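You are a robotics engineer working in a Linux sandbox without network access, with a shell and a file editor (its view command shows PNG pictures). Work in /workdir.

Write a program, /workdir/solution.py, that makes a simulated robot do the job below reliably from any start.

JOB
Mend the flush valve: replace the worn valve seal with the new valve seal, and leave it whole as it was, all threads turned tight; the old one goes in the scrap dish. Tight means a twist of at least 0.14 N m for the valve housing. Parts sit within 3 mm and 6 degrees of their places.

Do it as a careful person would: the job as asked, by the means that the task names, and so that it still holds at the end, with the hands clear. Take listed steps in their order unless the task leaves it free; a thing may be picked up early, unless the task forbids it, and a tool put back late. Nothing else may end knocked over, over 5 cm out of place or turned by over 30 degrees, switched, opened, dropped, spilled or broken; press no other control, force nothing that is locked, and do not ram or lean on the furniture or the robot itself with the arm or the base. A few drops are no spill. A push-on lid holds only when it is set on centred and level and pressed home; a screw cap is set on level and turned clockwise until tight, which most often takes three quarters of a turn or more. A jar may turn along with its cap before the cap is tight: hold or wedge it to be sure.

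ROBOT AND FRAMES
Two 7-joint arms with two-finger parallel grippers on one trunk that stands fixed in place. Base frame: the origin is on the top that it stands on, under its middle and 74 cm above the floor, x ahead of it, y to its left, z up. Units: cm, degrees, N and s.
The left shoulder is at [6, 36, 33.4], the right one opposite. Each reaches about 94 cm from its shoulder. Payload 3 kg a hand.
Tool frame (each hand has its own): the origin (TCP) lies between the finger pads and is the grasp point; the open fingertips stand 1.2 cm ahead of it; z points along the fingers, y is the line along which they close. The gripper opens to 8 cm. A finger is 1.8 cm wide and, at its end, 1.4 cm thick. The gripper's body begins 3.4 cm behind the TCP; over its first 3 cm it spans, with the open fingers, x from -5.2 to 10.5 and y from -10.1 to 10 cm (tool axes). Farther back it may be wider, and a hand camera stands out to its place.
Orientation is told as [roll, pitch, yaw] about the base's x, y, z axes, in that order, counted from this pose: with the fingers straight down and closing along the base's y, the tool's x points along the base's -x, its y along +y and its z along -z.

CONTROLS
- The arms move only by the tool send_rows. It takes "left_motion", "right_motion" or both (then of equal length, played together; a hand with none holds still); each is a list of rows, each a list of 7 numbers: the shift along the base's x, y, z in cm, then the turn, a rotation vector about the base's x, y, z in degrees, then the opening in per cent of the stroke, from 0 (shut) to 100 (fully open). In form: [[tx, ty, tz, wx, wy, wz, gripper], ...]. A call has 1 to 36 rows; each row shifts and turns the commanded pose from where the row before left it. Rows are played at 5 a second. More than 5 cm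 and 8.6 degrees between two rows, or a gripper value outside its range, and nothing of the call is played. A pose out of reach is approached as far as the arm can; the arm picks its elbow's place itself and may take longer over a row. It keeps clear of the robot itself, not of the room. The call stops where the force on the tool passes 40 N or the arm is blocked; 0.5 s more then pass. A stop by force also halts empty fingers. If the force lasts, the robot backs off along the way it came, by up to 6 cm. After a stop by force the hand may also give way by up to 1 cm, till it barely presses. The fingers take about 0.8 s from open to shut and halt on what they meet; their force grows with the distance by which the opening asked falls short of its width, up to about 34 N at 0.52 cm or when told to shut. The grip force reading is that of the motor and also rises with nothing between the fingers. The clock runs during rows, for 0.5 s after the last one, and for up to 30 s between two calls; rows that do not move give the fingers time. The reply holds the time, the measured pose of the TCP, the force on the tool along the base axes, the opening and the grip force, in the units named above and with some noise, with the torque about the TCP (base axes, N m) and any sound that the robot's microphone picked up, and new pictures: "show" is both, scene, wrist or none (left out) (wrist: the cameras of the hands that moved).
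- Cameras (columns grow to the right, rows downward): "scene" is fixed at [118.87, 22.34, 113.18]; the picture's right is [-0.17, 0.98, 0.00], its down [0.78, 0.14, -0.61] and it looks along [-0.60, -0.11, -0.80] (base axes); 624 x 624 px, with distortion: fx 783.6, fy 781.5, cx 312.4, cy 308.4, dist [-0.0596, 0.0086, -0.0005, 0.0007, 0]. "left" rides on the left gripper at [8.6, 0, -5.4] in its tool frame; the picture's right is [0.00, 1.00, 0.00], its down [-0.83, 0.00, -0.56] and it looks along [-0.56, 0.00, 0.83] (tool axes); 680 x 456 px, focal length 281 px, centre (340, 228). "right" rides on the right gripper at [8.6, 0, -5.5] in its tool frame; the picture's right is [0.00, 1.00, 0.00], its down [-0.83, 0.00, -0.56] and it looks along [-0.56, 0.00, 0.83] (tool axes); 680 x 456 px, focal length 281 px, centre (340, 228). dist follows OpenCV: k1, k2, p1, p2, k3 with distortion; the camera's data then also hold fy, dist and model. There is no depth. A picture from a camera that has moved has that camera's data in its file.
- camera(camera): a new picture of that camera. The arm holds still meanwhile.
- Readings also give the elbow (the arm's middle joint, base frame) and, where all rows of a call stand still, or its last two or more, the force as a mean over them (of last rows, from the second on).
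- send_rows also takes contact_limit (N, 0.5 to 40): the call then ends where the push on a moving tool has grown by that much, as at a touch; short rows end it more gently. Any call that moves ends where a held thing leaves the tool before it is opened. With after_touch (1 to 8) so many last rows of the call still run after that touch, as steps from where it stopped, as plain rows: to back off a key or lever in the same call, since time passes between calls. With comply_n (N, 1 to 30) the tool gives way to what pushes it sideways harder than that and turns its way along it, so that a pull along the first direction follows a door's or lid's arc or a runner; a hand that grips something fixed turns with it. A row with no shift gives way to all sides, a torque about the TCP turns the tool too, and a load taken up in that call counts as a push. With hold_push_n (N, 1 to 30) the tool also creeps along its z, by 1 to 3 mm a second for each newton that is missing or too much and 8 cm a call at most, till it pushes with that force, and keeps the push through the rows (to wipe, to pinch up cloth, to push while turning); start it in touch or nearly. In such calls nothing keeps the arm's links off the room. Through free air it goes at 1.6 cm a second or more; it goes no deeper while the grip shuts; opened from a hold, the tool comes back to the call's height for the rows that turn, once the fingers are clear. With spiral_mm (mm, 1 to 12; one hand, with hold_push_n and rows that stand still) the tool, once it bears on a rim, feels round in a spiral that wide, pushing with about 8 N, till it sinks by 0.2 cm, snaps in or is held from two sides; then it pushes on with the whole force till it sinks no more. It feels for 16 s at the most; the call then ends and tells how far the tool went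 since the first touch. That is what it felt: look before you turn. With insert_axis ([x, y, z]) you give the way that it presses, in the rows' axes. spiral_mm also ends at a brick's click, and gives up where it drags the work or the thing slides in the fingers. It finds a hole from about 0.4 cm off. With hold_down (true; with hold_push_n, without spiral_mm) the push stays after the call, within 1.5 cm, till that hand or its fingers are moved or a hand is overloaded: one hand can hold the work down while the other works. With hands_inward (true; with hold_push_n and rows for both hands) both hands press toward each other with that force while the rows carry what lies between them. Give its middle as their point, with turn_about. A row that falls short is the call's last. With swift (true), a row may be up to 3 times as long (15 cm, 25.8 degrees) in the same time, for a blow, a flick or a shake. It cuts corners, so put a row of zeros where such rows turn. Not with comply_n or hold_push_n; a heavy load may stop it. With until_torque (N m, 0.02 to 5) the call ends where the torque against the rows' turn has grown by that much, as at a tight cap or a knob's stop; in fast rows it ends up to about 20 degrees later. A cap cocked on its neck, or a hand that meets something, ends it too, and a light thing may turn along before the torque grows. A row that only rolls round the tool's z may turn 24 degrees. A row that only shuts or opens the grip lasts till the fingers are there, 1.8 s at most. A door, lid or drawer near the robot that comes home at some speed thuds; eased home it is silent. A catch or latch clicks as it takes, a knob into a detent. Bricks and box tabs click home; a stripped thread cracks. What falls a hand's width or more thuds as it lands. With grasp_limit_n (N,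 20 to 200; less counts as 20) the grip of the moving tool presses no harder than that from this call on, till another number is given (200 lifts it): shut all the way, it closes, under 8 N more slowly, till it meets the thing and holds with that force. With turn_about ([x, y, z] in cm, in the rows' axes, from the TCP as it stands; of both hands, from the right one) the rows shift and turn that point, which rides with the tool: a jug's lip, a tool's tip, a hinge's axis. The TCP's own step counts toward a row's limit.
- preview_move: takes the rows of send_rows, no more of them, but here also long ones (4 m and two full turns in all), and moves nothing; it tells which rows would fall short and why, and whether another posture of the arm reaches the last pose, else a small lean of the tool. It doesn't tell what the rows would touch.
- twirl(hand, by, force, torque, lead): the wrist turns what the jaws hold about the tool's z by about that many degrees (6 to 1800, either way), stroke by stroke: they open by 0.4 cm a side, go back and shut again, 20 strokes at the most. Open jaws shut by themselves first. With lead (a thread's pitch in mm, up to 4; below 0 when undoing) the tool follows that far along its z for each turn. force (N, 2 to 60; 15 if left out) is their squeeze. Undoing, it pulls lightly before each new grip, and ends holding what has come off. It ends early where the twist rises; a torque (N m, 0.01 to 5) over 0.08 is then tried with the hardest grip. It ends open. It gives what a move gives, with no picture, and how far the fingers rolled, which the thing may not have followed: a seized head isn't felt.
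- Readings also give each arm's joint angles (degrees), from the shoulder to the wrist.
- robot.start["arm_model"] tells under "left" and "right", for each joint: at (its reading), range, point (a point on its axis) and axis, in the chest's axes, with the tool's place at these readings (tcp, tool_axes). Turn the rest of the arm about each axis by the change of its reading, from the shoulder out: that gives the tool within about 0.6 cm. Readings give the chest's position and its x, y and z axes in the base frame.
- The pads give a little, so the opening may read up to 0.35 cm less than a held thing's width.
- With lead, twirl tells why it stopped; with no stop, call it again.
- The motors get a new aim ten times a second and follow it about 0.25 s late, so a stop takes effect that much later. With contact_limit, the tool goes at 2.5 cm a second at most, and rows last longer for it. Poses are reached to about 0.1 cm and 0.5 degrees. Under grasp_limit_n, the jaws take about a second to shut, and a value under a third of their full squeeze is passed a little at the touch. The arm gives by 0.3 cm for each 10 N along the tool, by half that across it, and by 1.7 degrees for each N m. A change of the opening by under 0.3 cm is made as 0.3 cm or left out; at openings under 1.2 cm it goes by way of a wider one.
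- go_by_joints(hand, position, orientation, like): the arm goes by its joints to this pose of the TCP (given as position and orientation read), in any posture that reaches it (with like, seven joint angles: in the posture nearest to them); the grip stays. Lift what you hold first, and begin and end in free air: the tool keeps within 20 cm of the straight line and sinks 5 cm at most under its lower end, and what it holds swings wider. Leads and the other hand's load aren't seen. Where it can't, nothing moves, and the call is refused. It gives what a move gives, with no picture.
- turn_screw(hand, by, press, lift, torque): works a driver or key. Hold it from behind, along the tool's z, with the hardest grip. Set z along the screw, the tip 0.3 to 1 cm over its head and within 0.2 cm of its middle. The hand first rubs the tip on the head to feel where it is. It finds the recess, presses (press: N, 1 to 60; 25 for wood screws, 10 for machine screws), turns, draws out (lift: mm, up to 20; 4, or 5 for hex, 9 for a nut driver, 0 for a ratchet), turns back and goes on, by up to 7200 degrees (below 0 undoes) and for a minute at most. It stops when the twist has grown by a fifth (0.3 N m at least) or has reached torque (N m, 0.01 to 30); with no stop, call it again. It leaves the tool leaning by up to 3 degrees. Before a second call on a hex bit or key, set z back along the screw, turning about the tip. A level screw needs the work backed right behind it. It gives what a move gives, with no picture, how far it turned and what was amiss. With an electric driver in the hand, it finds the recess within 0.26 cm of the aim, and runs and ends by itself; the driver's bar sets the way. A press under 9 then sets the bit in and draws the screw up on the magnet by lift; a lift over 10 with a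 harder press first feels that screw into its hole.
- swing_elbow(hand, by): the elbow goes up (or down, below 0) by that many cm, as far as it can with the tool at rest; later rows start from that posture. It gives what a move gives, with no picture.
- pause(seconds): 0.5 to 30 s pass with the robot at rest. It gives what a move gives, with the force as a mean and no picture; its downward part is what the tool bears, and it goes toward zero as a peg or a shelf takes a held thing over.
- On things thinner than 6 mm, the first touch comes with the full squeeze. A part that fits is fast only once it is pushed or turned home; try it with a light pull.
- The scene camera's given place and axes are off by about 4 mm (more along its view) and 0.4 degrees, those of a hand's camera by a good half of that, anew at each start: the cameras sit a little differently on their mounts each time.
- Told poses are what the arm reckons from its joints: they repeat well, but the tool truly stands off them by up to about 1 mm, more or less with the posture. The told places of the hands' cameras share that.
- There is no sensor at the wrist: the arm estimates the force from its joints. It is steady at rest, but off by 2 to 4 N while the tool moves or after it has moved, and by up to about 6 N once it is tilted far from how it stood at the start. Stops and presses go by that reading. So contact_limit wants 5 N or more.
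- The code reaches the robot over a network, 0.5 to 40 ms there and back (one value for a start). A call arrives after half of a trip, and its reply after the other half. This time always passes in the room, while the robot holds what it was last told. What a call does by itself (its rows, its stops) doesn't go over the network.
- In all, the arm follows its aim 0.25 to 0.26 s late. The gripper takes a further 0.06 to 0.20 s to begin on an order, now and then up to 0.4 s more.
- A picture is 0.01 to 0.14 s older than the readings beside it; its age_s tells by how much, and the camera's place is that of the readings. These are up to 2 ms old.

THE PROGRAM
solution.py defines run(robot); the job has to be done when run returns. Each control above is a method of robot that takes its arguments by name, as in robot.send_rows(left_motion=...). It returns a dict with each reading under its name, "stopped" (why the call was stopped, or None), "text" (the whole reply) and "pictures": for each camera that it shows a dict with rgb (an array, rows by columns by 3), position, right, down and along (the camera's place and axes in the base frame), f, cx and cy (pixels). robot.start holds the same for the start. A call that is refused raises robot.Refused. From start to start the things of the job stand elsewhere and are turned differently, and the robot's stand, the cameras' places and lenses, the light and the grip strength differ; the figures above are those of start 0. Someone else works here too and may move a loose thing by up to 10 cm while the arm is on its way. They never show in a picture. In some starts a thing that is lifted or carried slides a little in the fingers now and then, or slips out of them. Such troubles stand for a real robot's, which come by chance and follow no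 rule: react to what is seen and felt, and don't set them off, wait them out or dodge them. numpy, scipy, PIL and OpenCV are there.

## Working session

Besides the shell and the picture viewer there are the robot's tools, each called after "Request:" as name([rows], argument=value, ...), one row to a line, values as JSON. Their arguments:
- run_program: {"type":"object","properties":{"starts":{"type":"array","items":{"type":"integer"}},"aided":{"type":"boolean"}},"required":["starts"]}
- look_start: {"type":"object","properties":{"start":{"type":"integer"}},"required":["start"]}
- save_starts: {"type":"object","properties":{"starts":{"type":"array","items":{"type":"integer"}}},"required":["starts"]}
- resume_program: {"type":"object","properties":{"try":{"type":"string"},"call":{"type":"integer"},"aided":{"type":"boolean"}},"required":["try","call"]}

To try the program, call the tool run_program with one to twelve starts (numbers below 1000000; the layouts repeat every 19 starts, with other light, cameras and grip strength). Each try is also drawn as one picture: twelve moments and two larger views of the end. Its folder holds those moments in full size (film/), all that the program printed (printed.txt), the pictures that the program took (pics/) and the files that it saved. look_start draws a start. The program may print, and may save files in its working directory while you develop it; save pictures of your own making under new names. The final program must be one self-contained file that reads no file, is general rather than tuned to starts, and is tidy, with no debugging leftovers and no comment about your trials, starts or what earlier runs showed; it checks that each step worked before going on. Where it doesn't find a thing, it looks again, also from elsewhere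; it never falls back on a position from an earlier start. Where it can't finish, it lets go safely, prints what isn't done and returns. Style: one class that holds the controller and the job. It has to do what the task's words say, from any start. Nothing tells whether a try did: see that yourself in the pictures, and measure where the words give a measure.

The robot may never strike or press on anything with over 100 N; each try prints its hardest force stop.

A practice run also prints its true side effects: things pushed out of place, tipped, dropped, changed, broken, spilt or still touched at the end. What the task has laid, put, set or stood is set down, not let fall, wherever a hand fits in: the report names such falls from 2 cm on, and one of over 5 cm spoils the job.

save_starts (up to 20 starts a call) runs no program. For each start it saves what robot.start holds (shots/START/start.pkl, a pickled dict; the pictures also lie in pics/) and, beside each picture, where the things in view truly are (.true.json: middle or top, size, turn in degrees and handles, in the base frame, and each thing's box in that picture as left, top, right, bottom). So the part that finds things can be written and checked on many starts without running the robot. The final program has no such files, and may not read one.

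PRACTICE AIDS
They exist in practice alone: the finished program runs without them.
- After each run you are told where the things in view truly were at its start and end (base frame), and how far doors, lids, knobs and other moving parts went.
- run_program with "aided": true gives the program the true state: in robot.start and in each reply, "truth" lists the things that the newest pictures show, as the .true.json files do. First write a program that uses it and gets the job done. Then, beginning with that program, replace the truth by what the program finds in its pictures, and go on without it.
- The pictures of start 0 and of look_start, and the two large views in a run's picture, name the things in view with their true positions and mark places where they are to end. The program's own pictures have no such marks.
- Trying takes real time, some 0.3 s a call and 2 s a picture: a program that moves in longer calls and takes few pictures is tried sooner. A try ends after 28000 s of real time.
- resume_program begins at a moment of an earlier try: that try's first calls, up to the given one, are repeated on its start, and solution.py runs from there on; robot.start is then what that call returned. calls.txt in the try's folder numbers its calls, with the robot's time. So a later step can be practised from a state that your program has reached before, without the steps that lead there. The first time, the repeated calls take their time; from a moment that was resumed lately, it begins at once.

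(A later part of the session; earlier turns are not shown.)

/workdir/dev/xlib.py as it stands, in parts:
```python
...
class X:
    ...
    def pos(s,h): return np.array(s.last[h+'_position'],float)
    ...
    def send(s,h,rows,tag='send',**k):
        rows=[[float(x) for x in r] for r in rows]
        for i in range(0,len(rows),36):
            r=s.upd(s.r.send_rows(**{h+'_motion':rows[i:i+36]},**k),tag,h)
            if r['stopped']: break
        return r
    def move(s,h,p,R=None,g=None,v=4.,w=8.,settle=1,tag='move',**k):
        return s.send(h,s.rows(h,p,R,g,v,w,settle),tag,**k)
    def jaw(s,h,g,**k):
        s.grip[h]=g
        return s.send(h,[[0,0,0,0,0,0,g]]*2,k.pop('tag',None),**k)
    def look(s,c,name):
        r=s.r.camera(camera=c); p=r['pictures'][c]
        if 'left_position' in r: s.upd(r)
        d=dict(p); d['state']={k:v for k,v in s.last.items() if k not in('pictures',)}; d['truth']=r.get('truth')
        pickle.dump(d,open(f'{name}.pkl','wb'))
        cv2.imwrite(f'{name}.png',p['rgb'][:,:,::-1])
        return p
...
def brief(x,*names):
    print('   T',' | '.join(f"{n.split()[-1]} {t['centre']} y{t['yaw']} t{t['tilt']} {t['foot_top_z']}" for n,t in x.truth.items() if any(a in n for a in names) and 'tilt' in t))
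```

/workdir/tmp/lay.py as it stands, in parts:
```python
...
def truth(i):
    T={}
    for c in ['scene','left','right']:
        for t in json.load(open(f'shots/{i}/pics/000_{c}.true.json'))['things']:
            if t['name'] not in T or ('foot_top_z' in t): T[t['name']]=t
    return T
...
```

View /workdir/tmp/m.png

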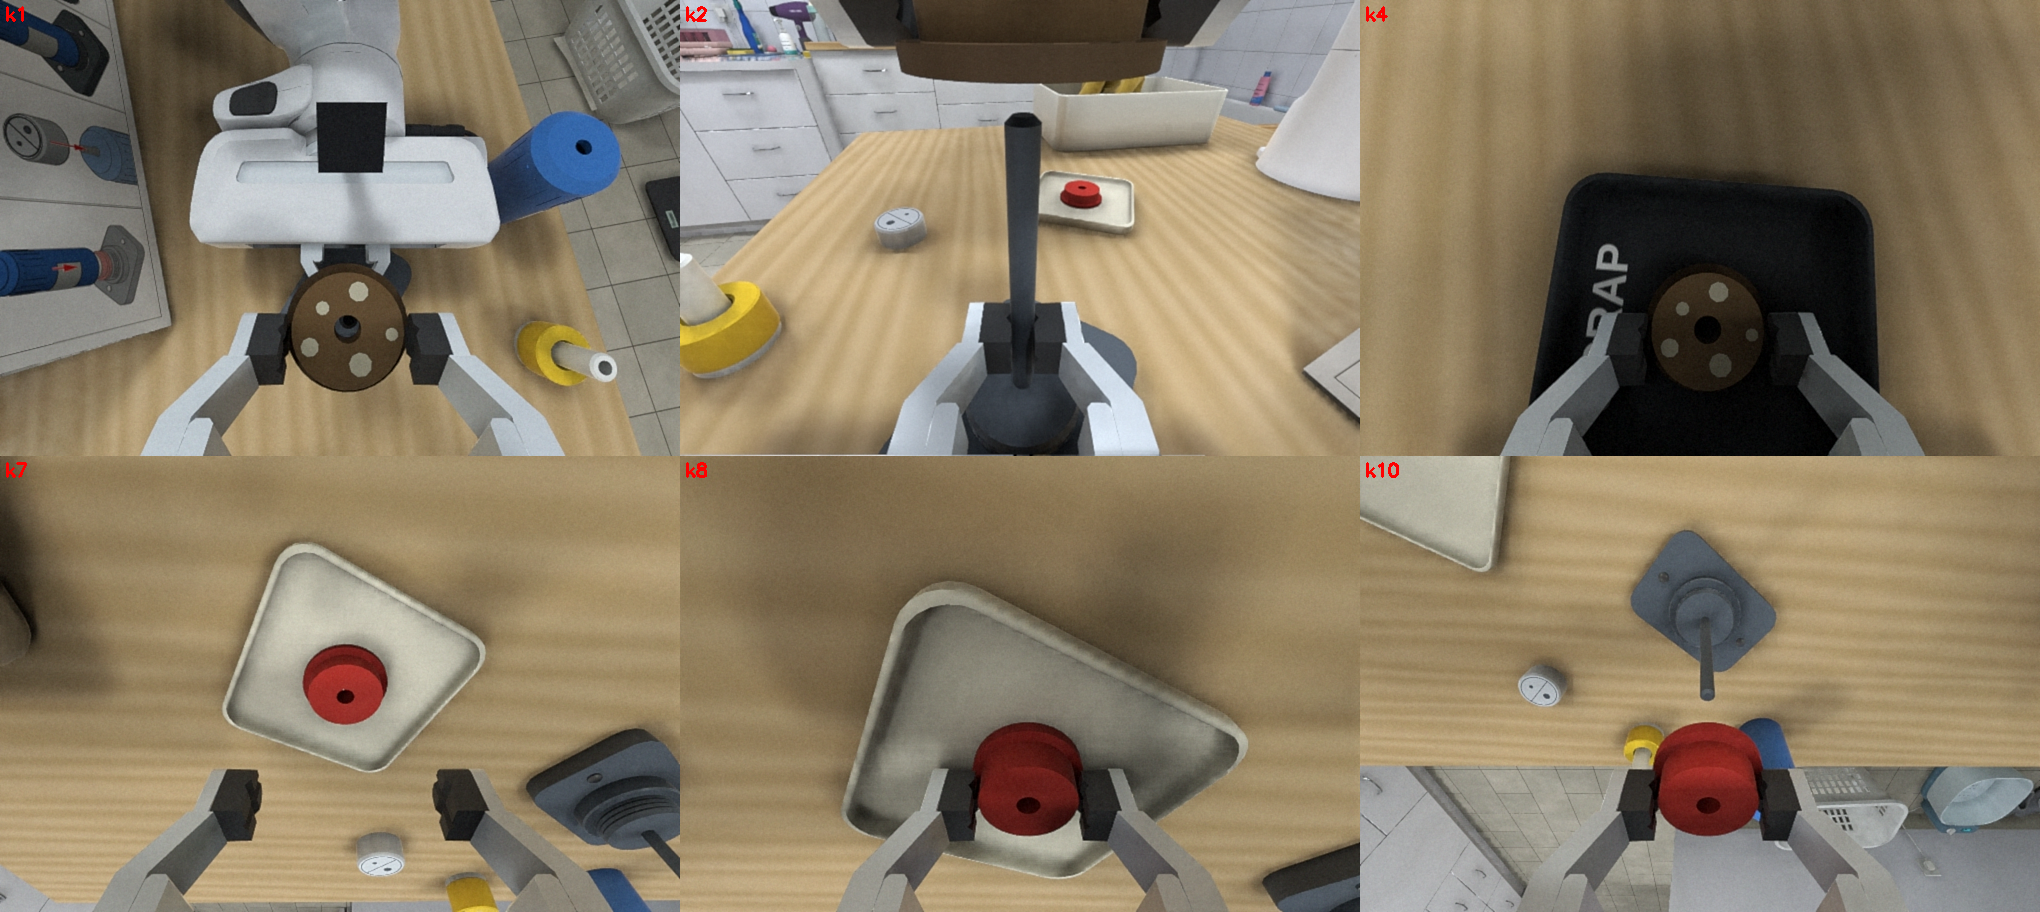

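```bash
cd /workdir; ls; ls dev tmp runs; cat dev/xlib.py; cat dev/kin.py
```

```text
dev
pics
runs
shots
solution.py
start0
tmp
dev:
e1.py
e2.py
e3.py
e4.py
e5.py
e6.py
e7.py
e8.py
e9.py
kin.py
xlib.py

runs:
002_start0
003_start0
004_start16
005_start16
006_start16
007_start16
008_start16
009_start16
010_start16
011_start16

tmp:
cam.py
lay.py
leaf.png
m.png
m0.png
m1.png
m2.png
m3.png
mont.py
o.png
out.sh
prof.py
t.py
import numpy as np, cv2, json, pickle, time
from scipy.spatial.transform import Rotation as Rot
R0=np.diag([-1.,1.,-1.])
def rpy2R(o): return Rot.from_euler('xyz',o,degrees=True).as_matrix()@R0
def R2rpy(R): return Rot.from_matrix(R@R0.T).as_euler('xyz',degrees=True)
def tilted(yaw,tilt=0.,roll=0.):
    # camera side is -x at yaw 0; tilt>0 raises the camera side
    return (Rot.from_euler('z',yaw,degrees=True)*Rot.from_euler('y',tilt,degrees=True)*Rot.from_euler('x',roll,degrees=True)).as_matrix()@R0
class X:
    def __init__(s,robot):
        s.r=robot; s.last=robot.start; s.grip={h:(100. if robot.start[h+'_gripper_width']>7.8 else (0. if robot.start[h+'_grasp_force']>3 else robot.start[h+'_gripper_width']/.08)) for h in('left','right')}; s.n=0
        s.truth={}; s.upd(robot.start)
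    def upd(s,r,tag=None,h=None):
        s.last=r
        for t in (r.get('truth') or []):
            if t['name'] not in s.truth or 'foot_top_z' in t: s.truth[t['name']]=t
        if tag:
            print(tag,'t',r['clock'],'stop',r['stopped'],*[r.get(h+'_'+k) for k in('position','orientation','force','ft_torque','gripper_width','grasp_force','joint angles')])
            ex=[l for l in r['text'].split('\n') if not l.startswith(("left_","right_","chest","clock","left joints","right joints","stops so"))]
            if ex: print('    ',ex)
        return r
    def pos(s,h): return np.array(s.last[h+'_position'],float)
    def rot(s,h): return rpy2R(s.last[h+'_orientation'])
    def rows(s,h,p,R=None,g=None,v=4.,w=8.,settle=1):
        d=np.asarray(p,float)-s.pos(h)
        rv=np.zeros(3) if R is None else Rot.from_matrix(R@s.rot(h).T).as_rotvec(degrees=True)
        n=max(1,int(np.ceil(max(np.linalg.norm(d)/v,np.linalg.norm(rv)/w))))
        if g is not None: s.grip[h]=g
        return [[*(d/n),*(rv/n),s.grip[h]] for _ in range(n)]+[[0,0,0,0,0,0,s.grip[h]]]*settle
    def send(s,h,rows,tag='send',**k):
        rows=[[float(x) for x in r] for r in rows]
        for i in range(0,len(rows),36):
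            r=s.upd(s.r.send_rows(**{h+'_motion':rows[i:i+36]},**k),tag,h)
            if r['stopped']: break
        return r
    def move(s,h,p,R=None,g=None,v=4.,w=8.,settle=1,tag='move',**k):
        return s.send(h,s.rows(h,p,R,g,v,w,settle),tag,**k)
    def jaw(s,h,g,**k):
        s.grip[h]=g
        return s.send(h,[[0,0,0,0,0,0,g]]*2,k.pop('tag',None),**k)
    def look(s,c,name):
        r=s.r.camera(camera=c); p=r['pictures'][c]
        if 'left_position' in r: s.upd(r)
        d=dict(p); d['state']={k:v for k,v in s.last.items() if k not in('pictures',)}; d['truth']=r.get('truth')
        pickle.dump(d,open(f'{name}.pkl','wb'))
        cv2.imwrite(f'{name}.png',p['rgb'][:,:,::-1])
        return p
    def tr(s,*names):
        for n,t in s.truth.items():
            if not names or any(a in n for a in names): print('   T',n,t.get('centre'),t.get('size'),'yaw',t.get('yaw'),'tilt',t.get('tilt'),t.get('foot_top_z'))
    def goj(s,h,p,R,like=None):
        k={} if like is None else dict(like=[float(a) for a in like])
        return s.upd(s.r.go_by_joints(hand=h,position=[float(a) for a in p],orientation=[float(a) for a in R2rpy(R)],**k),'goj',h)
def side(az,th): return tilted(az+180,th)
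def brief(x,*names):
    print('   T',' | '.join(f"{n.split()[-1]} {t['centre']} y{t['yaw']} t{t['tilt']} {t['foot_top_z']}" for n,t in x.truth.items() if any(a in n for a in names) and 'tilt' in t))
import numpy as np
from scipy.spatial.transform import Rotation as Rot
def spin(axis,deg):
    return Rot.from_rotvec(np.radians(np.asarray(deg,float))[...,None]*axis).as_matrix()
def app(R,v): return np.einsum('...ij,...j->...i',R,v)
def angle_about(k,a,b):
    a=a-(a@k)[...,None]*k; b=b-(b@k)[...,None]*k
    return np.degrees(np.arctan2(np.cross(a,b)@k,(a*b).sum(-1)))
def two_turns(k1,k2,p,q,sign):
    # R(k1,t1) R(k2,t2) p = q
    c=k1@k2; n=np.cross(k1,k2)
    al=(c*(p@k2)-q@k1)/(c*c-1); be=(c*(q@k1)-p@k2)/(c*c-1)
    g2=((q*q).sum(-1)-al**2-be**2-2*al*be*c)/(n@n)
    z=al[...,None]*k1+be[...,None]*k2+sign*np.sqrt(np.maximum(g2,0))[...,None]*n
    return angle_about(k1,z,q),angle_about(k2,p+0*z,z),g2>=0
class Arm:
    def __init__(s,start,h):
        m=start['arm_model'][h]; c=np.array(start['chest position'])
        s.at=np.array(m['at']); s.lim=np.array(m['range']); s.pt=np.array(m['point'])+c
        s.ax=np.array(m['axis']); s.ax/=np.linalg.norm(s.ax,axis=1)[:,None]
        s.tcp=np.array(m['tcp'])+c; s.R=np.array(m['tool_axes']).T
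    def frames(s,q):
        q=np.asarray(q,float); R=np.broadcast_to(np.eye(3),q.shape[:-1]+(3,3)); t=np.zeros(q.shape[:-1]+(3,)); out=[]
        for j in range(7):
            Rj=spin(s.ax[j],q[...,j]-s.at[j]); t=t+app(R,s.pt[j]-app(Rj,s.pt[j])); R=R@Rj; out.append((R,t))
        return out
    def fk(s,q):
        R,t=s.frames(q)[-1]; return app(R,s.tcp)+t,R@s.R
    def ik(s,p,Rt,step=6):
        S,E,W=s.pt[0],s.pt[3],s.pt[4]; k=s.ax
        q7=np.arange(s.lim[6,0]+2,s.lim[6,1]-2,step)
        G=Rt@s.R.T; g=p-G@s.tcp
        R7=spin(k[6],s.at[6]-q7); T=G@R7; t=g+app(G,s.pt[6]-app(R7,s.pt[6]))
        d2=((app(T,W)+t-S)**2).sum(-1); a,b=W-E,S-E
        cs=(a@a+b@b-d2)/(2*np.linalg.norm(a)*np.linalg.norm(b))
        d4=angle_about(k[3],a,b)-np.degrees(np.arccos(np.clip(cs,-1,1)))
        R4=spin(k[3],d4); Sb=app(R4.transpose(0,2,1),S-E)+E-W; St=app(T.transpose(0,2,1),S-t)-W
        out=[]
        for s1 in(1,-1):
            d5,d6,ok=two_turns(k[4],k[5],St,Sb,s1)
            M=T@(R4@spin(k[4],d5)@spin(k[5],d6)).transpose(0,2,1)
            for s2 in(1,-1):
                d1,d2_,ok2=two_turns(k[0],k[1],k[2],app(M,k[2]),s2)
                N=(spin(k[0],d1)@spin(k[1],d2_)).transpose(0,2,1)@M
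                d3=angle_about(k[2],k[3]+0*St,app(N,k[3]))
                q=np.stack([d1,d2_,d3,d4,d5,d6,q7-s.at[6]],-1)+s.at
                mid=s.lim.mean(1); q=(q-mid+180)%360-180+mid
                out.append(q[ok&ok2&(abs(cs)<1)&(q>s.lim[:,0]).all(1)&(q<s.lim[:,1]).all(1)])
        return np.vstack(out)
    def margin(s,q): return np.minimum(q-s.lim[:,0],s.lim[:,1]-q)
    def joints(s,q):
        F=s.frames(q); return app(F[2][0],s.pt[3])+F[2][1],app(F[3][0],s.pt[4])+F[3][1]
```

```bash
cd /workdir; cat dev/e9.py; cat tmp/cam.py tmp/lay.py tmp/mont.py tmp/out.sh; cat shots/16/pics/000_scene.true.json | head -c 5000
```

```text
def run(robot):
    x=X(robot); h='right'; o='left'
    x.grip={'left':0,'right':0}
    V=np.array([49.8,-15.0,0]); N=dict(tag=None)
    f=np.array([np.cos(np.radians(80)),np.sin(np.radians(80)),0])
    x.move(h,x.pos(h)+[0,0,1.1],v=.3)
    x.send(h,[[0,0,-.2,0,0,0,0]]+[[0]*7]*2)
    x.jaw(o,30,tag='jaw'); x.move(o,V+6*f+[0,0,12.6],v=1,contact_limit=8);x.move(o,V+6*f+[0,0,7],v=1.5); x.look(o,'k0'); brief(x,'base','worn')
    V=np.array(x.truth['valve base']['centre'])*[1,1,0]
    x.move(o,V+.5*f+[0,0,7],v=.5,contact_limit=6); x.jaw(o,0,tag='jaw')
    for i in range(12):
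        r=x.send(h,[[0,0,.25,0,0,0,0]]*2+[[0]*7]*2)
        if r['stopped']: break
    x.look(h,'k1');x.look(o,'k2'); brief(x,'base','worn')
    x.jaw(o,60); x.move(o,V+12*f+[0,0,9],v=2,**N); x.move(o,V+12*f+[0,0,30],**N); x.move(o,[50,45,35],tilted(80),**N)
    D=np.array([46.8,24.8,0])
    x.move(h,D-.5*f+[0,0,20]); x.look(h,'k3');x.move(h,D-.5*f+[0,0,5],v=2);x.move(h,D-.5*f+[0,0,1],v=.2,contact_limit=5); x.look(h,'k4'); x.look('scene','k5'); brief(x,'worn','dish')
    x.jaw(h,70); x.move(h,D-.5*f+[0,0,20],v=2); x.look(h,'k6'); brief(x,'worn','dish')
    S=np.array([39.6,-35.1,0]); R=tilted(0)
    x.move(h,[50,0,30],tilted(-60),**N); x.move(h,S+[0,0,25],R,**N); x.move(h,S+[0,0,8],R,g=80,**N); x.look(h,'k7')
    x.move(h,S+[0,0,1.75],v=.5,contact_limit=5); x.jaw(h,0,grasp_limit_n=200,tag='jaw'); x.look(h,'k8')
    x.move(h,S+[0,0,20],**N); x.look(h,'k9'); brief(x,'new')
    x.move(h,V+[0,0,20],R); x.look(h,'k10'); brief(x,'new','base')
import numpy as np, cv2
def project(p,P):
    P=np.asarray(P,float)-np.asarray(p['position'])
    z=P@np.asarray(p['along']); x=P@np.asarray(p['right'])/z; y=P@np.asarray(p['down'])/z
    if 'dist' in p and p['dist'] is not None:
        k1,k2,p1,p2,k3=p['dist']; r2=x*x+y*y; g=1+k1*r2+k2*r2*r2+k3*r2**3
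        x,y=x*g+2*p1*x*y+p2*(r2+2*x*x), y*g+p1*(r2+2*y*y)+2*p2*x*y
    u=p['f']*x+p['cx']; v=p.get('fy',p['f'])*y+p['cy']
    u=np.where(z>0,u,-1e4)
    return np.stack([u,v],-1)
def ortho(p,x0,x1,y0,y1,res,z=0):
    xs=np.arange(x1,x0,-res); ys=np.arange(y1,y0,-res)
    X,Y=np.meshgrid(xs,ys,indexing='ij')
    uv=project(p,np.stack([X,Y,X*0+z],-1)).astype(np.float32)
    return cv2.remap(p['rgb'],uv[...,0],uv[...,1],cv2.INTER_LINEAR)
import pickle,json,numpy as np,sys
def truth(i):
    T={}
    for c in ['scene','left','right']:
        for t in json.load(open(f'shots/{i}/pics/000_{c}.true.json'))['things']:
            if t['name'] not in T or ('foot_top_z' in t): T[t['name']]=t
    return T
if __name__=='__main__':
  for i in range(19):
    s=pickle.load(open(f'shots/{i}/start.pkl','rb'))
    T=truth(i)
    print(i,'L',s['left_position'],s['left_orientation'],'R',s['right_position'],s['right_orientation'],'cam',s['pictures']['scene']['position'], s['arm_model']['left']['point'][0], s['chest position'], s['pictures']['left']['f'],s['pictures']['left']['rgb'].shape)
    for k,t in T.items():
        if k in('valve housing','flush button'): continue
        print('    ',k,{a:b for a,b in t.items() if a not in('name','box','tilt')})
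import sys,cv2,numpy as np
out=sys.argv[1]; cols=int(sys.argv[2]); fs=sys.argv[3:]
ims=[cv2.imread(f) for f in fs]
H=max(i.shape[0] for i in ims);W=max(i.shape[1] for i in ims)
o=[]
for f,i in zip(fs,ims):
    c=np.zeros((H,W,3),np.uint8);c[:i.shape[0],:i.shape[1]]=i
    cv2.putText(c,f.split('/')[-1][:-4],(5,20),0,.6,(0,0,255),2);o.append(c)
while len(o)%cols:o.append(o[0]*0)
cv2.imwrite(out,np.vstack([np.hstack(o[k:k+cols]) for k in range(0,len(o),cols)]))
#!/bin/bash
d=$(ls -d /workdir/runs/* | tail -1); echo $d; grep -v "^     \[.stopped" $d/printed.txt | sed 's/stopped in row \([0-9]*\).*got/STOP\1/' | cut -c1-${1:-200}; tail -1 $d/calls.txt
{"time_s": 0.0, "things": [{"name": "valve base", "centre": [49.8, -15.3, 6.9], "size": [11.6, 8.4, 13.8], "yaw": 46.0, "tilt": 0, "foot_top_z": [0.0, 13.8], "box": [194, 394, 271, 442]}, {"name": "new valve seal", "centre": [39.6, -35.1, 1.1], "size": [4.6, 4.4, 1.4], "yaw": 62.0, "tilt": 0, "foot_top_z": [0.4, 1.8], "box": [78, 422, 108, 449]}, {"name": "valve housing", "centre": [49.8, -15.3, 7.3], "size": [5.7, 5.7, 10.2], "yaw": 46.0, "tilt": 0, "foot_top_z": [2.2, 12.4], "box": [209, 358, 250, 424]}, {"name": "flush button", "centre": [49.8, -15.3, 13.4], "size": [4.2, 4.2, 1.9], "yaw": 46.0, "tilt": 0, "foot_top_z": [12.4, 14.3], "box": [212, 346, 241, 374]}, {"name": "scrap dish", "top": [46.8, 24.8, 0.4], "size": [10.0, 10.0], "yaw": -105.0}, {"name": "spares tray", "centre": [39.6, -35.1, 0.6], "size": [11.0, 11.0, 1.1], "yaw": 62.0, "tilt": 0, "foot_top_z": [0.0, 1.1], "box": [52, 406, 131, 470]}, {"name": "scrap dish", "centre": [46.8, 24.8, 1.1], "size": [11.0, 11.0, 2.2], "yaw": 75.0, "tilt": 0, "foot_top_z": [0.0, 2.2], "box": [361, 290, 431, 338]}, {"name": "valve leaflet", "centre": [22.7, 5.3, 13.3], "size": [42.0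, 19.3, 26.5], "yaw": 97.0, "tilt": 0, "foot_top_z": [0.0, 26.5], "box": [121, 144, 348, 367]}]}
```

```bash
cd /workdir; python tmp/mont.py tmp/m.png 2 runs/011_start16/k7.png runs/011_start16/k8.png runs/011_start16/k9.png runs/011_start16/k10.png; ls runs/011_start16; tail -5 runs/011_start16/calls.txt
```

```text
calls.txt
film
film.png
k0.pkl
k0.png
k1.pkl
k1.png
k10.pkl
k10.png
k2.pkl
k2.png
k3.pkl
k3.png
k4.pkl
k4.png
k5.pkl
k5.png
k6.pkl
k6.png
k7.pkl
k7.png
k8.pkl
k8.png
k9.pkl
k9.png
pics
printed.txt
solution.py
194 301.0 s camera
195 303.0 s send_rows
196 303.0 s camera
197 305.7 s send_rows
198 305.7 s camera
```

View /workdir/tmp/m.png

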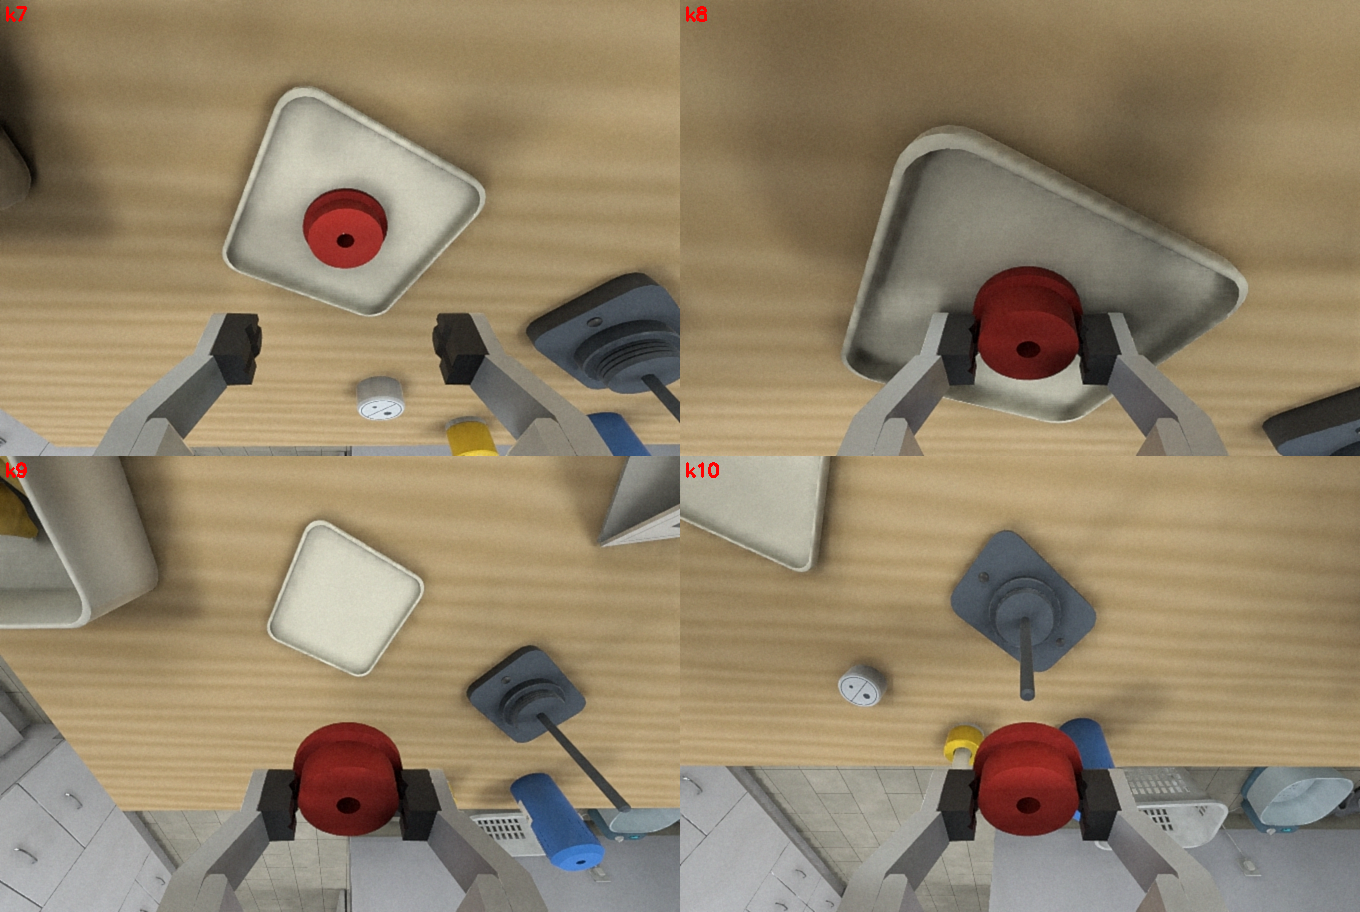

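```bash
cd /workdir; cat > dev/e10.py <<'EOF'
def run(robot):
    x=X(robot); h='right'; o='left'
    x.grip={'left':60,'right':0}
    N=dict(tag=None)
    x.look(h,'l0'); brief(x,'base','new')
    off=np.array(x.truth['new valve seal']['centre'])-x.pos(h); off[2]=0
    for d in [0.5,0.35,0.25,0.15,0.0]:
        V=np.array(x.truth['valve base']['centre'])*[1,1,0]
        print('=== offset',d,off)
        x.move(h,V-off+[0,d,16],v=2,**N)
        x.move(h,V-off+[0,d,16],v=2)
        r=x.move(h,V-off+[0,d,13.5],v=.3,contact_limit=16)
        x.send(h,[[0]*7]*3)
        x.look(h,'l_%d'%(d*100)); brief(x,'base','new')
        if not r['stopped']: break
        x.move(h,x.pos(h)+[0,0,1.5],v=1)
        x.look(h,'l_%db'%(d*100)); brief(x,'base','new')
        off=np.array(x.truth['new valve seal']['centre'])-x.pos(h); off[2]=0
EOF
cat dev/xlib.py dev/e10.py > solution.py
```

```text
(no output)
```

Request:
resume_program(try="runs/011_start16", call=198, aided=true)

```text
start 16: the program ran to its end; ended at 337 s after 36 calls; force stops 0; side effects: fv seal is still touched; picture: runs/012_start16/film.png
truly, at the start (base frame, cm): valve base middle [49.8, -15.3, 6.9], turned 46.0 degrees; new valve seal middle [39.6, -35.1, 1.1], turned 62.0 degrees; valve housing middle [49.8, -15.3, 7.3], turned 46.0 degrees; flush button middle [49.8, -15.3, 13.4], turned 46.0 degrees; scrap dish top [46.8, 24.8, 0.4], turned -105.0 degrees; spares tray middle [39.6, -35.1, 0.6], turned 62.0 degrees; scrap dish middle [46.8, 24.8, 1.1], turned 75.0 degrees; valve leaflet middle [22.7, 5.3, 13.3], turned 97.0 degrees
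truly, at the end (base frame, cm): valve base middle [49.8, -14.9, 6.9], turned 50.0 degrees; new valve seal middle [49.9, -14.8, 15.7], turned 74.0 degrees; valve plunger middle [66.0, -22.0, 3.2], turned 52.0 degrees; valve float middle [66.0, -22.0, 1.8], turned 52.0 degrees; valve housing middle [66.0, -8.0, 5.1], turned 45.0 degrees; flush button middle [58.0, -31.9, 1.0], turned 46.0 degrees; worn valve seal middle [46.9, 25.1, 1.1], turned 45.0 degrees; scrap dish top [46.8, 24.8, 0.4], turned -105.0 degrees; spares tray middle [39.6, -35.1, 0.6], turned 62.0 degrees; valve leaflet middle [22.7, 5.3, 13.3], turned 97.0 degrees; scrap dish middle [46.8, 24.8, 1.1], turned 75.0 degrees
.0 [43.1, 6.8, -17.2, 138.6, 3.3, 35.1, 23.2]
   T base [50.0, -14.8, 6.9] y49.0 t0 [0.0, 13.8] | seal [50.0, -14.7, 15.8] y74.0 t1 [15.0, 16.5]
=== offset 0.15 [-0.4   0.02  0.  ]
move t 326.4 stop None [50.41, -14.64, 16.05] [-0.2, 0.1, 0.0] [-0.7, -0.6, -0.4] [0.03, -0.04, -0.03] 4.28 39.3 [43.1, 7.3, -17.1, 138.6, 3.6, 34.7, 23.1]
move t 328.5 stop stopped in row 8 (right hand): the force on the tool changed by as much as was asked; the commanded pose now lies on the row's line, as far along as the tool got [50.46, -14.6, 14.85] [-0.2, 0.1, 0.0] [0.3, -1.0, 0.7] [0.09, 0.01, -0.03] 4.28 39.0 [42.7, 9.0, -16.6, 138.6, 4.5, 33.0, 22.5]
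     ["stopped in row 8 (right hand): the force on the tool changed by as much as was asked; the commanded pose now lies on the row's line, as far along as the tool got"]
send t 329.7 stop None [50.46, -14.6, 14.85] [-0.2, 0.1, 0.0] [0.1, -1.3, 0.0] [0.1, -0.01, -0.02] 4.28 38.9 [42.7, 9.0, -16.6, 138.6, 4.5, 33.0, 22.5]
   T base [50.1, -14.7, 6.9] y49.0 t0 [0.0, 13.8] | seal [50.1, -14.6, 14.2] y74.0 t1 [13.5, 15.0]
move t 331.0 stop None [50.41, -14.67, 16.34] [-0.2, 0.1, 0.0] [-0.5, -0.2, -0.6] [0.03, -0.01, -0.1] 4.28 39.1 [42.8, 6.9, -16.9, 138.5, 3.3, 35.1, 23.3]
   T base [49.9, -14.8, 6.9] y50.0 t0 [0.0, 13.8] | seal [50.0, -14.7, 15.7] y74.0 t1 [15.0, 16.5]
=== offset 0.0 [-0.41 -0.03  0.  ]
move t 332.9 stop None [50.28, -14.77, 15.99] [-0.2, 0.1, 0.0] [0.0, -0.3, -0.4] [0.05, 0.01, 0.03] 4.28 39.1 [42.7, 7.1, -16.8, 138.9, 3.4, 34.5, 23.2]
move t 335.1 stop stopped in row 8 (right hand): the force on the tool changed by as much as was asked; the commanded pose now lies on the row's line, as far along as the tool got [50.34, -14.75, 14.81] [-0.1, 0.1, 0.0] [0.7, -0.5, -0.6] [0.11, -0.11, 0.07] 4.28 39.5 [42.3, 8.8, -16.3, 139.0, 4.4, 32.8, 22.5]
     ["stopped in row 8 (right hand): the force on the tool changed by as much as was asked; the commanded pose now lies on the row's line, as far along as the tool got"]
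send t 336.2 stop None [50.33, -14.75, 14.81] [-0.2, 0.1, 0.0] [0.3, -0.7, -0.9] [0.11, -0.11, 0.08] 4.28 38.7 [42.3, 8.8, -16.3, 139.0, 4.4, 32.8, 22.5]
   T base [50.0, -14.8, 6.9] y50.0 t0 [0.0, 13.8] | seal [49.9, -14.8, 14.2] y74.0 t1 [13.5, 15.0]
move t 337.4 stop None [50.24, -14.79, 16.32] [-0.2, 0.1, 0.0] [-0.5, -0.7, -0.6] [0.07, -0.05, -0.05] 4.28 38.9 [42.4, 6.6, -16.5, 138.9, 3.1, 35.0, 23.4]
   T base [49.8, -14.9, 6.9] y50.0 t0 [0.0, 13.8] | seal [49.9, -14.8, 15.7] y74.0 t1 [15.0, 16.5]
```

```bash
cd /workdir; tmp/out.sh 220
```

```text
/workdir/runs/012_start16
   T base [49.9, -15.0, 6.9] y49.0 t0 [0.0, 13.8] | seal [49.4, -15.1, 19.4] y74.0 t1 [18.7, 20.2]
=== offset 0.5 [-0.41 -0.01  0.  ]
move t 308.1 stop None [50.29, -14.49, 16.05] [-0.1, 0.2, 0.1] [-0.5, 0.2, -0.1] [0.05, -0.05, 0.03] 3.55 34.5 [44.2, 7.3, -18.0, 138.6, 3.9, 34.8, 23.0]
move t 310.0 stop STOP7 [50.41, -14.5, 15.12] [-0.1, 0.3, 0.0] [-0.2, 0.0, 1.1] [0.1, -0.03, 0.06] 3.58 34.4 [43.9, 8.7, -17.6, 138.5, 4.7, 33.6, 22.4]
send t 311.1 stop None [50.34, -14.56, 15.13] [-0.1, 0.2, 0.1] [-0.3, -0.2, 0.4] [0.14, -0.04, 0.05] 3.58 34.6 [43.8, 8.6, -17.7, 138.7, 4.7, 33.5, 22.4]
   T base [50.0, -15.0, 6.9] y49.0 t0 [0.0, 13.8] | seal [50.0, -14.6, 14.5] y74.0 t1 [13.8, 15.2]
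move t 312.3 stop None [50.32, -14.58, 16.6] [-0.1, 0.2, 0.1] [-1.3, -0.3, -0.5] [0.08, -0.22, -0.11] 3.58 34.6 [43.9, 6.5, -17.9, 138.5, 3.4, 35.6, 23.3]
   T base [50.0, -15.0, 6.9] y49.0 t0 [0.0, 13.8] | seal [49.9, -14.6, 16.0] y74.0 t1 [15.2, 16.7]
=== offset 0.35 [-0.42 -0.02  0.  ]
move t 314.2 stop None [50.42, -14.62, 16.01] [-0.1, 0.2, 0.1] [-1.5, 0.8, 0.8] [-0.05, -0.22, 0.01] 3.58 34.4 [43.7, 7.4, -17.8, 138.5, 3.9, 34.8, 22.8]
move t 316.1 stop STOP7 [50.52, -14.57, 15.13] [-0.1, 0.2, 0.0] [-0.2, 0.2, 1.3] [0.02, 0.01, 0.01] 3.58 34.5 [43.4, 8.8, -17.3, 138.4, 4.7, 33.6, 22.3]
send t 317.2 stop None [50.4, -14.59, 15.12] [-0.1, 0.2, 0.1] [-0.5, 0.4, 0.1] [0.01, 0.01, 0.01] 3.58 34.8 [43.4, 8.7, -17.3, 138.6, 4.6, 33.5, 22.4]
   T base [50.0, -14.9, 6.9] y49.0 t0 [0.0, 13.8] | seal [50.0, -14.6, 14.5] y74.0 t1 [13.8, 15.2]
move t 318.4 stop None [50.4, -14.6, 16.61] [-0.1, 0.2, 0.1] [0.3, -0.2, -0.4] [0.06, 0.09, -0.12] 3.58 34.1 [43.5, 6.6, -17.6, 138.4, 3.4, 35.6, 23.2]
   T base [50.0, -14.9, 6.9] y49.0 t0 [0.0, 13.8] | seal [50.0, -14.6, 16.0] y74.0 t1 [15.3, 16.7]
=== offset 0.25 [-0.4  0.   0. ]
move t 320.3 stop None [50.4, -14.63, 16.0] [-0.1, 0.2, 0.1] [0.4, -0.5, 0.4] [0.07, 0.07, 0.03] 3.58 34.3 [43.4, 7.4, -17.4, 138.5, 3.8, 34.8, 22.9]
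move t 322.2 stop STOP7 [50.43, -14.69, 14.85] [-0.3, 0.2, 0.0] [-0.3, -1.5, -1.3] [0.16, -0.06, -0.01] 4.17 39.6 [43.1, 9.0, -17.0, 138.6, 4.4, 33.2, 22.6]
send t 323.4 stop None [50.39, -14.7, 14.88] [-0.2, 0.1, 0.0] [-0.5, -1.8, -2.2] [0.21, -0.04, -0.05] 4.28 38.7 [43.0, 8.8, -17.0, 138.8, 4.6, 33.0, 22.4]
   T base [50.0, -14.8, 6.9] y49.0 t0 [0.0, 13.8] | seal [50.0, -14.7, 14.3] y74.0 t1 [13.5, 15.0]
move t 324.6 stop None [50.4, -14.72, 16.38] [-0.2, 0.1, 0.0] [-0.5, -0.9, -0.5] [0.08, 0.01, -0.16] 4.28 39.0 [43.1, 6.8, -17.2, 138.6, 3.3, 35.1, 23.2]
   T base [50.0, -14.8, 6.9] y49.0 t0 [0.0, 13.8] | seal [50.0, -14.7, 15.8] y74.0 t1 [15.0, 16.5]
=== offset 0.15 [-0.4   0.02  0.  ]
move t 326.4 stop None [50.41, -14.64, 16.05] [-0.2, 0.1, 0.0] [-0.7, -0.6, -0.4] [0.03, -0.04, -0.03] 4.28 39.3 [43.1, 7.3, -17.1, 138.6, 3.6, 34.7, 23.1]
move t 328.5 stop STOP8 [50.46, -14.6, 14.85] [-0.2, 0.1, 0.0] [0.3, -1.0, 0.7] [0.09, 0.01, -0.03] 4.28 39.0 [42.7, 9.0, -16.6, 138.6, 4.5, 33.0, 22.5]
send t 329.7 stop None [50.46, -14.6, 14.85] [-0.2, 0.1, 0.0] [0.1, -1.3, 0.0] [0.1, -0.01, -0.02] 4.28 38.9 [42.7, 9.0, -16.6, 138.6, 4.5, 33.0, 22.5]
   T base [50.1, -14.7, 6.9] y49.0 t0 [0.0, 13.8] | seal [50.1, -14.6, 14.2] y74.0 t1 [13.5, 15.0]
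move t 331.0 stop None [50.41, -14.67, 16.34] [-0.2, 0.1, 0.0] [-0.5, -0.2, -0.6] [0.03, -0.01, -0.1] 4.28 39.1 [42.8, 6.9, -16.9, 138.5, 3.3, 35.1, 23.3]
   T base [49.9, -14.8, 6.9] y50.0 t0 [0.0, 13.8] | seal [50.0, -14.7, 15.7] y74.0 t1 [15.0, 16.5]
=== offset 0.0 [-0.41 -0.03  0.  ]
move t 332.9 stop None [50.28, -14.77, 15.99] [-0.2, 0.1, 0.0] [0.0, -0.3, -0.4] [0.05, 0.01, 0.03] 4.28 39.1 [42.7, 7.1, -16.8, 138.9, 3.4, 34.5, 23.2]
move t 335.1 stop STOP8 [50.34, -14.75, 14.81] [-0.1, 0.1, 0.0] [0.7, -0.5, -0.6] [0.11, -0.11, 0.07] 4.28 39.5 [42.3, 8.8, -16.3, 139.0, 4.4, 32.8, 22.5]
send t 336.2 stop None [50.33, -14.75, 14.81] [-0.2, 0.1, 0.0] [0.3, -0.7, -0.9] [0.11, -0.11, 0.08] 4.28 38.7 [42.3, 8.8, -16.3, 139.0, 4.4, 32.8, 22.5]
   T base [50.0, -14.8, 6.9] y50.0 t0 [0.0, 13.8] | seal [49.9, -14.8, 14.2] y74.0 t1 [13.5, 15.0]
move t 337.4 stop None [50.24, -14.79, 16.32] [-0.2, 0.1, 0.0] [-0.5, -0.7, -0.6] [0.07, -0.05, -0.05] 4.28 38.9 [42.4, 6.6, -16.5, 138.9, 3.1, 35.0, 23.4]
   T base [49.8, -14.9, 6.9] y50.0 t0 [0.0, 13.8] | seal [49.9, -14.8, 15.7] y74.0 t1 [15.0, 16.5]
234 337.4 s camera
```

```bash
cd /workdir; cat > dev/e11.py <<'EOF'
def run(robot):
    x=X(robot); h='right'; o='left'
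    x.grip={'left':60,'right':0}
    N=dict(tag=None)
    x.look(h,'m0'); brief(x,'base','new')
    off=np.array(x.truth['new valve seal']['centre'])-x.pos(h); off[2]=0
    V=np.array(x.truth['valve base']['centre'])*[1,1,0]
    x.move(h,V-off+[0,0,15.4],v=1)
    for i in range(18):
        r=x.send(h,[[0,0,-.125,0,0,0,0]]*2+[[0]*7]*2)
        if i%4==3: x.look(h,'m1_%d'%i); brief(x,'base','new')
        if r['stopped']: break
    x.look(h,'m2'); brief(x,'base','new')
    x.jaw(h,70,tag='jaw'); x.move(h,x.pos(h)+[0,0,8]); x.look(h,'m3'); brief(x,'base','new')
EOF
cat dev/xlib.py dev/e11.py > solution.py
```

```text
(no output)
```

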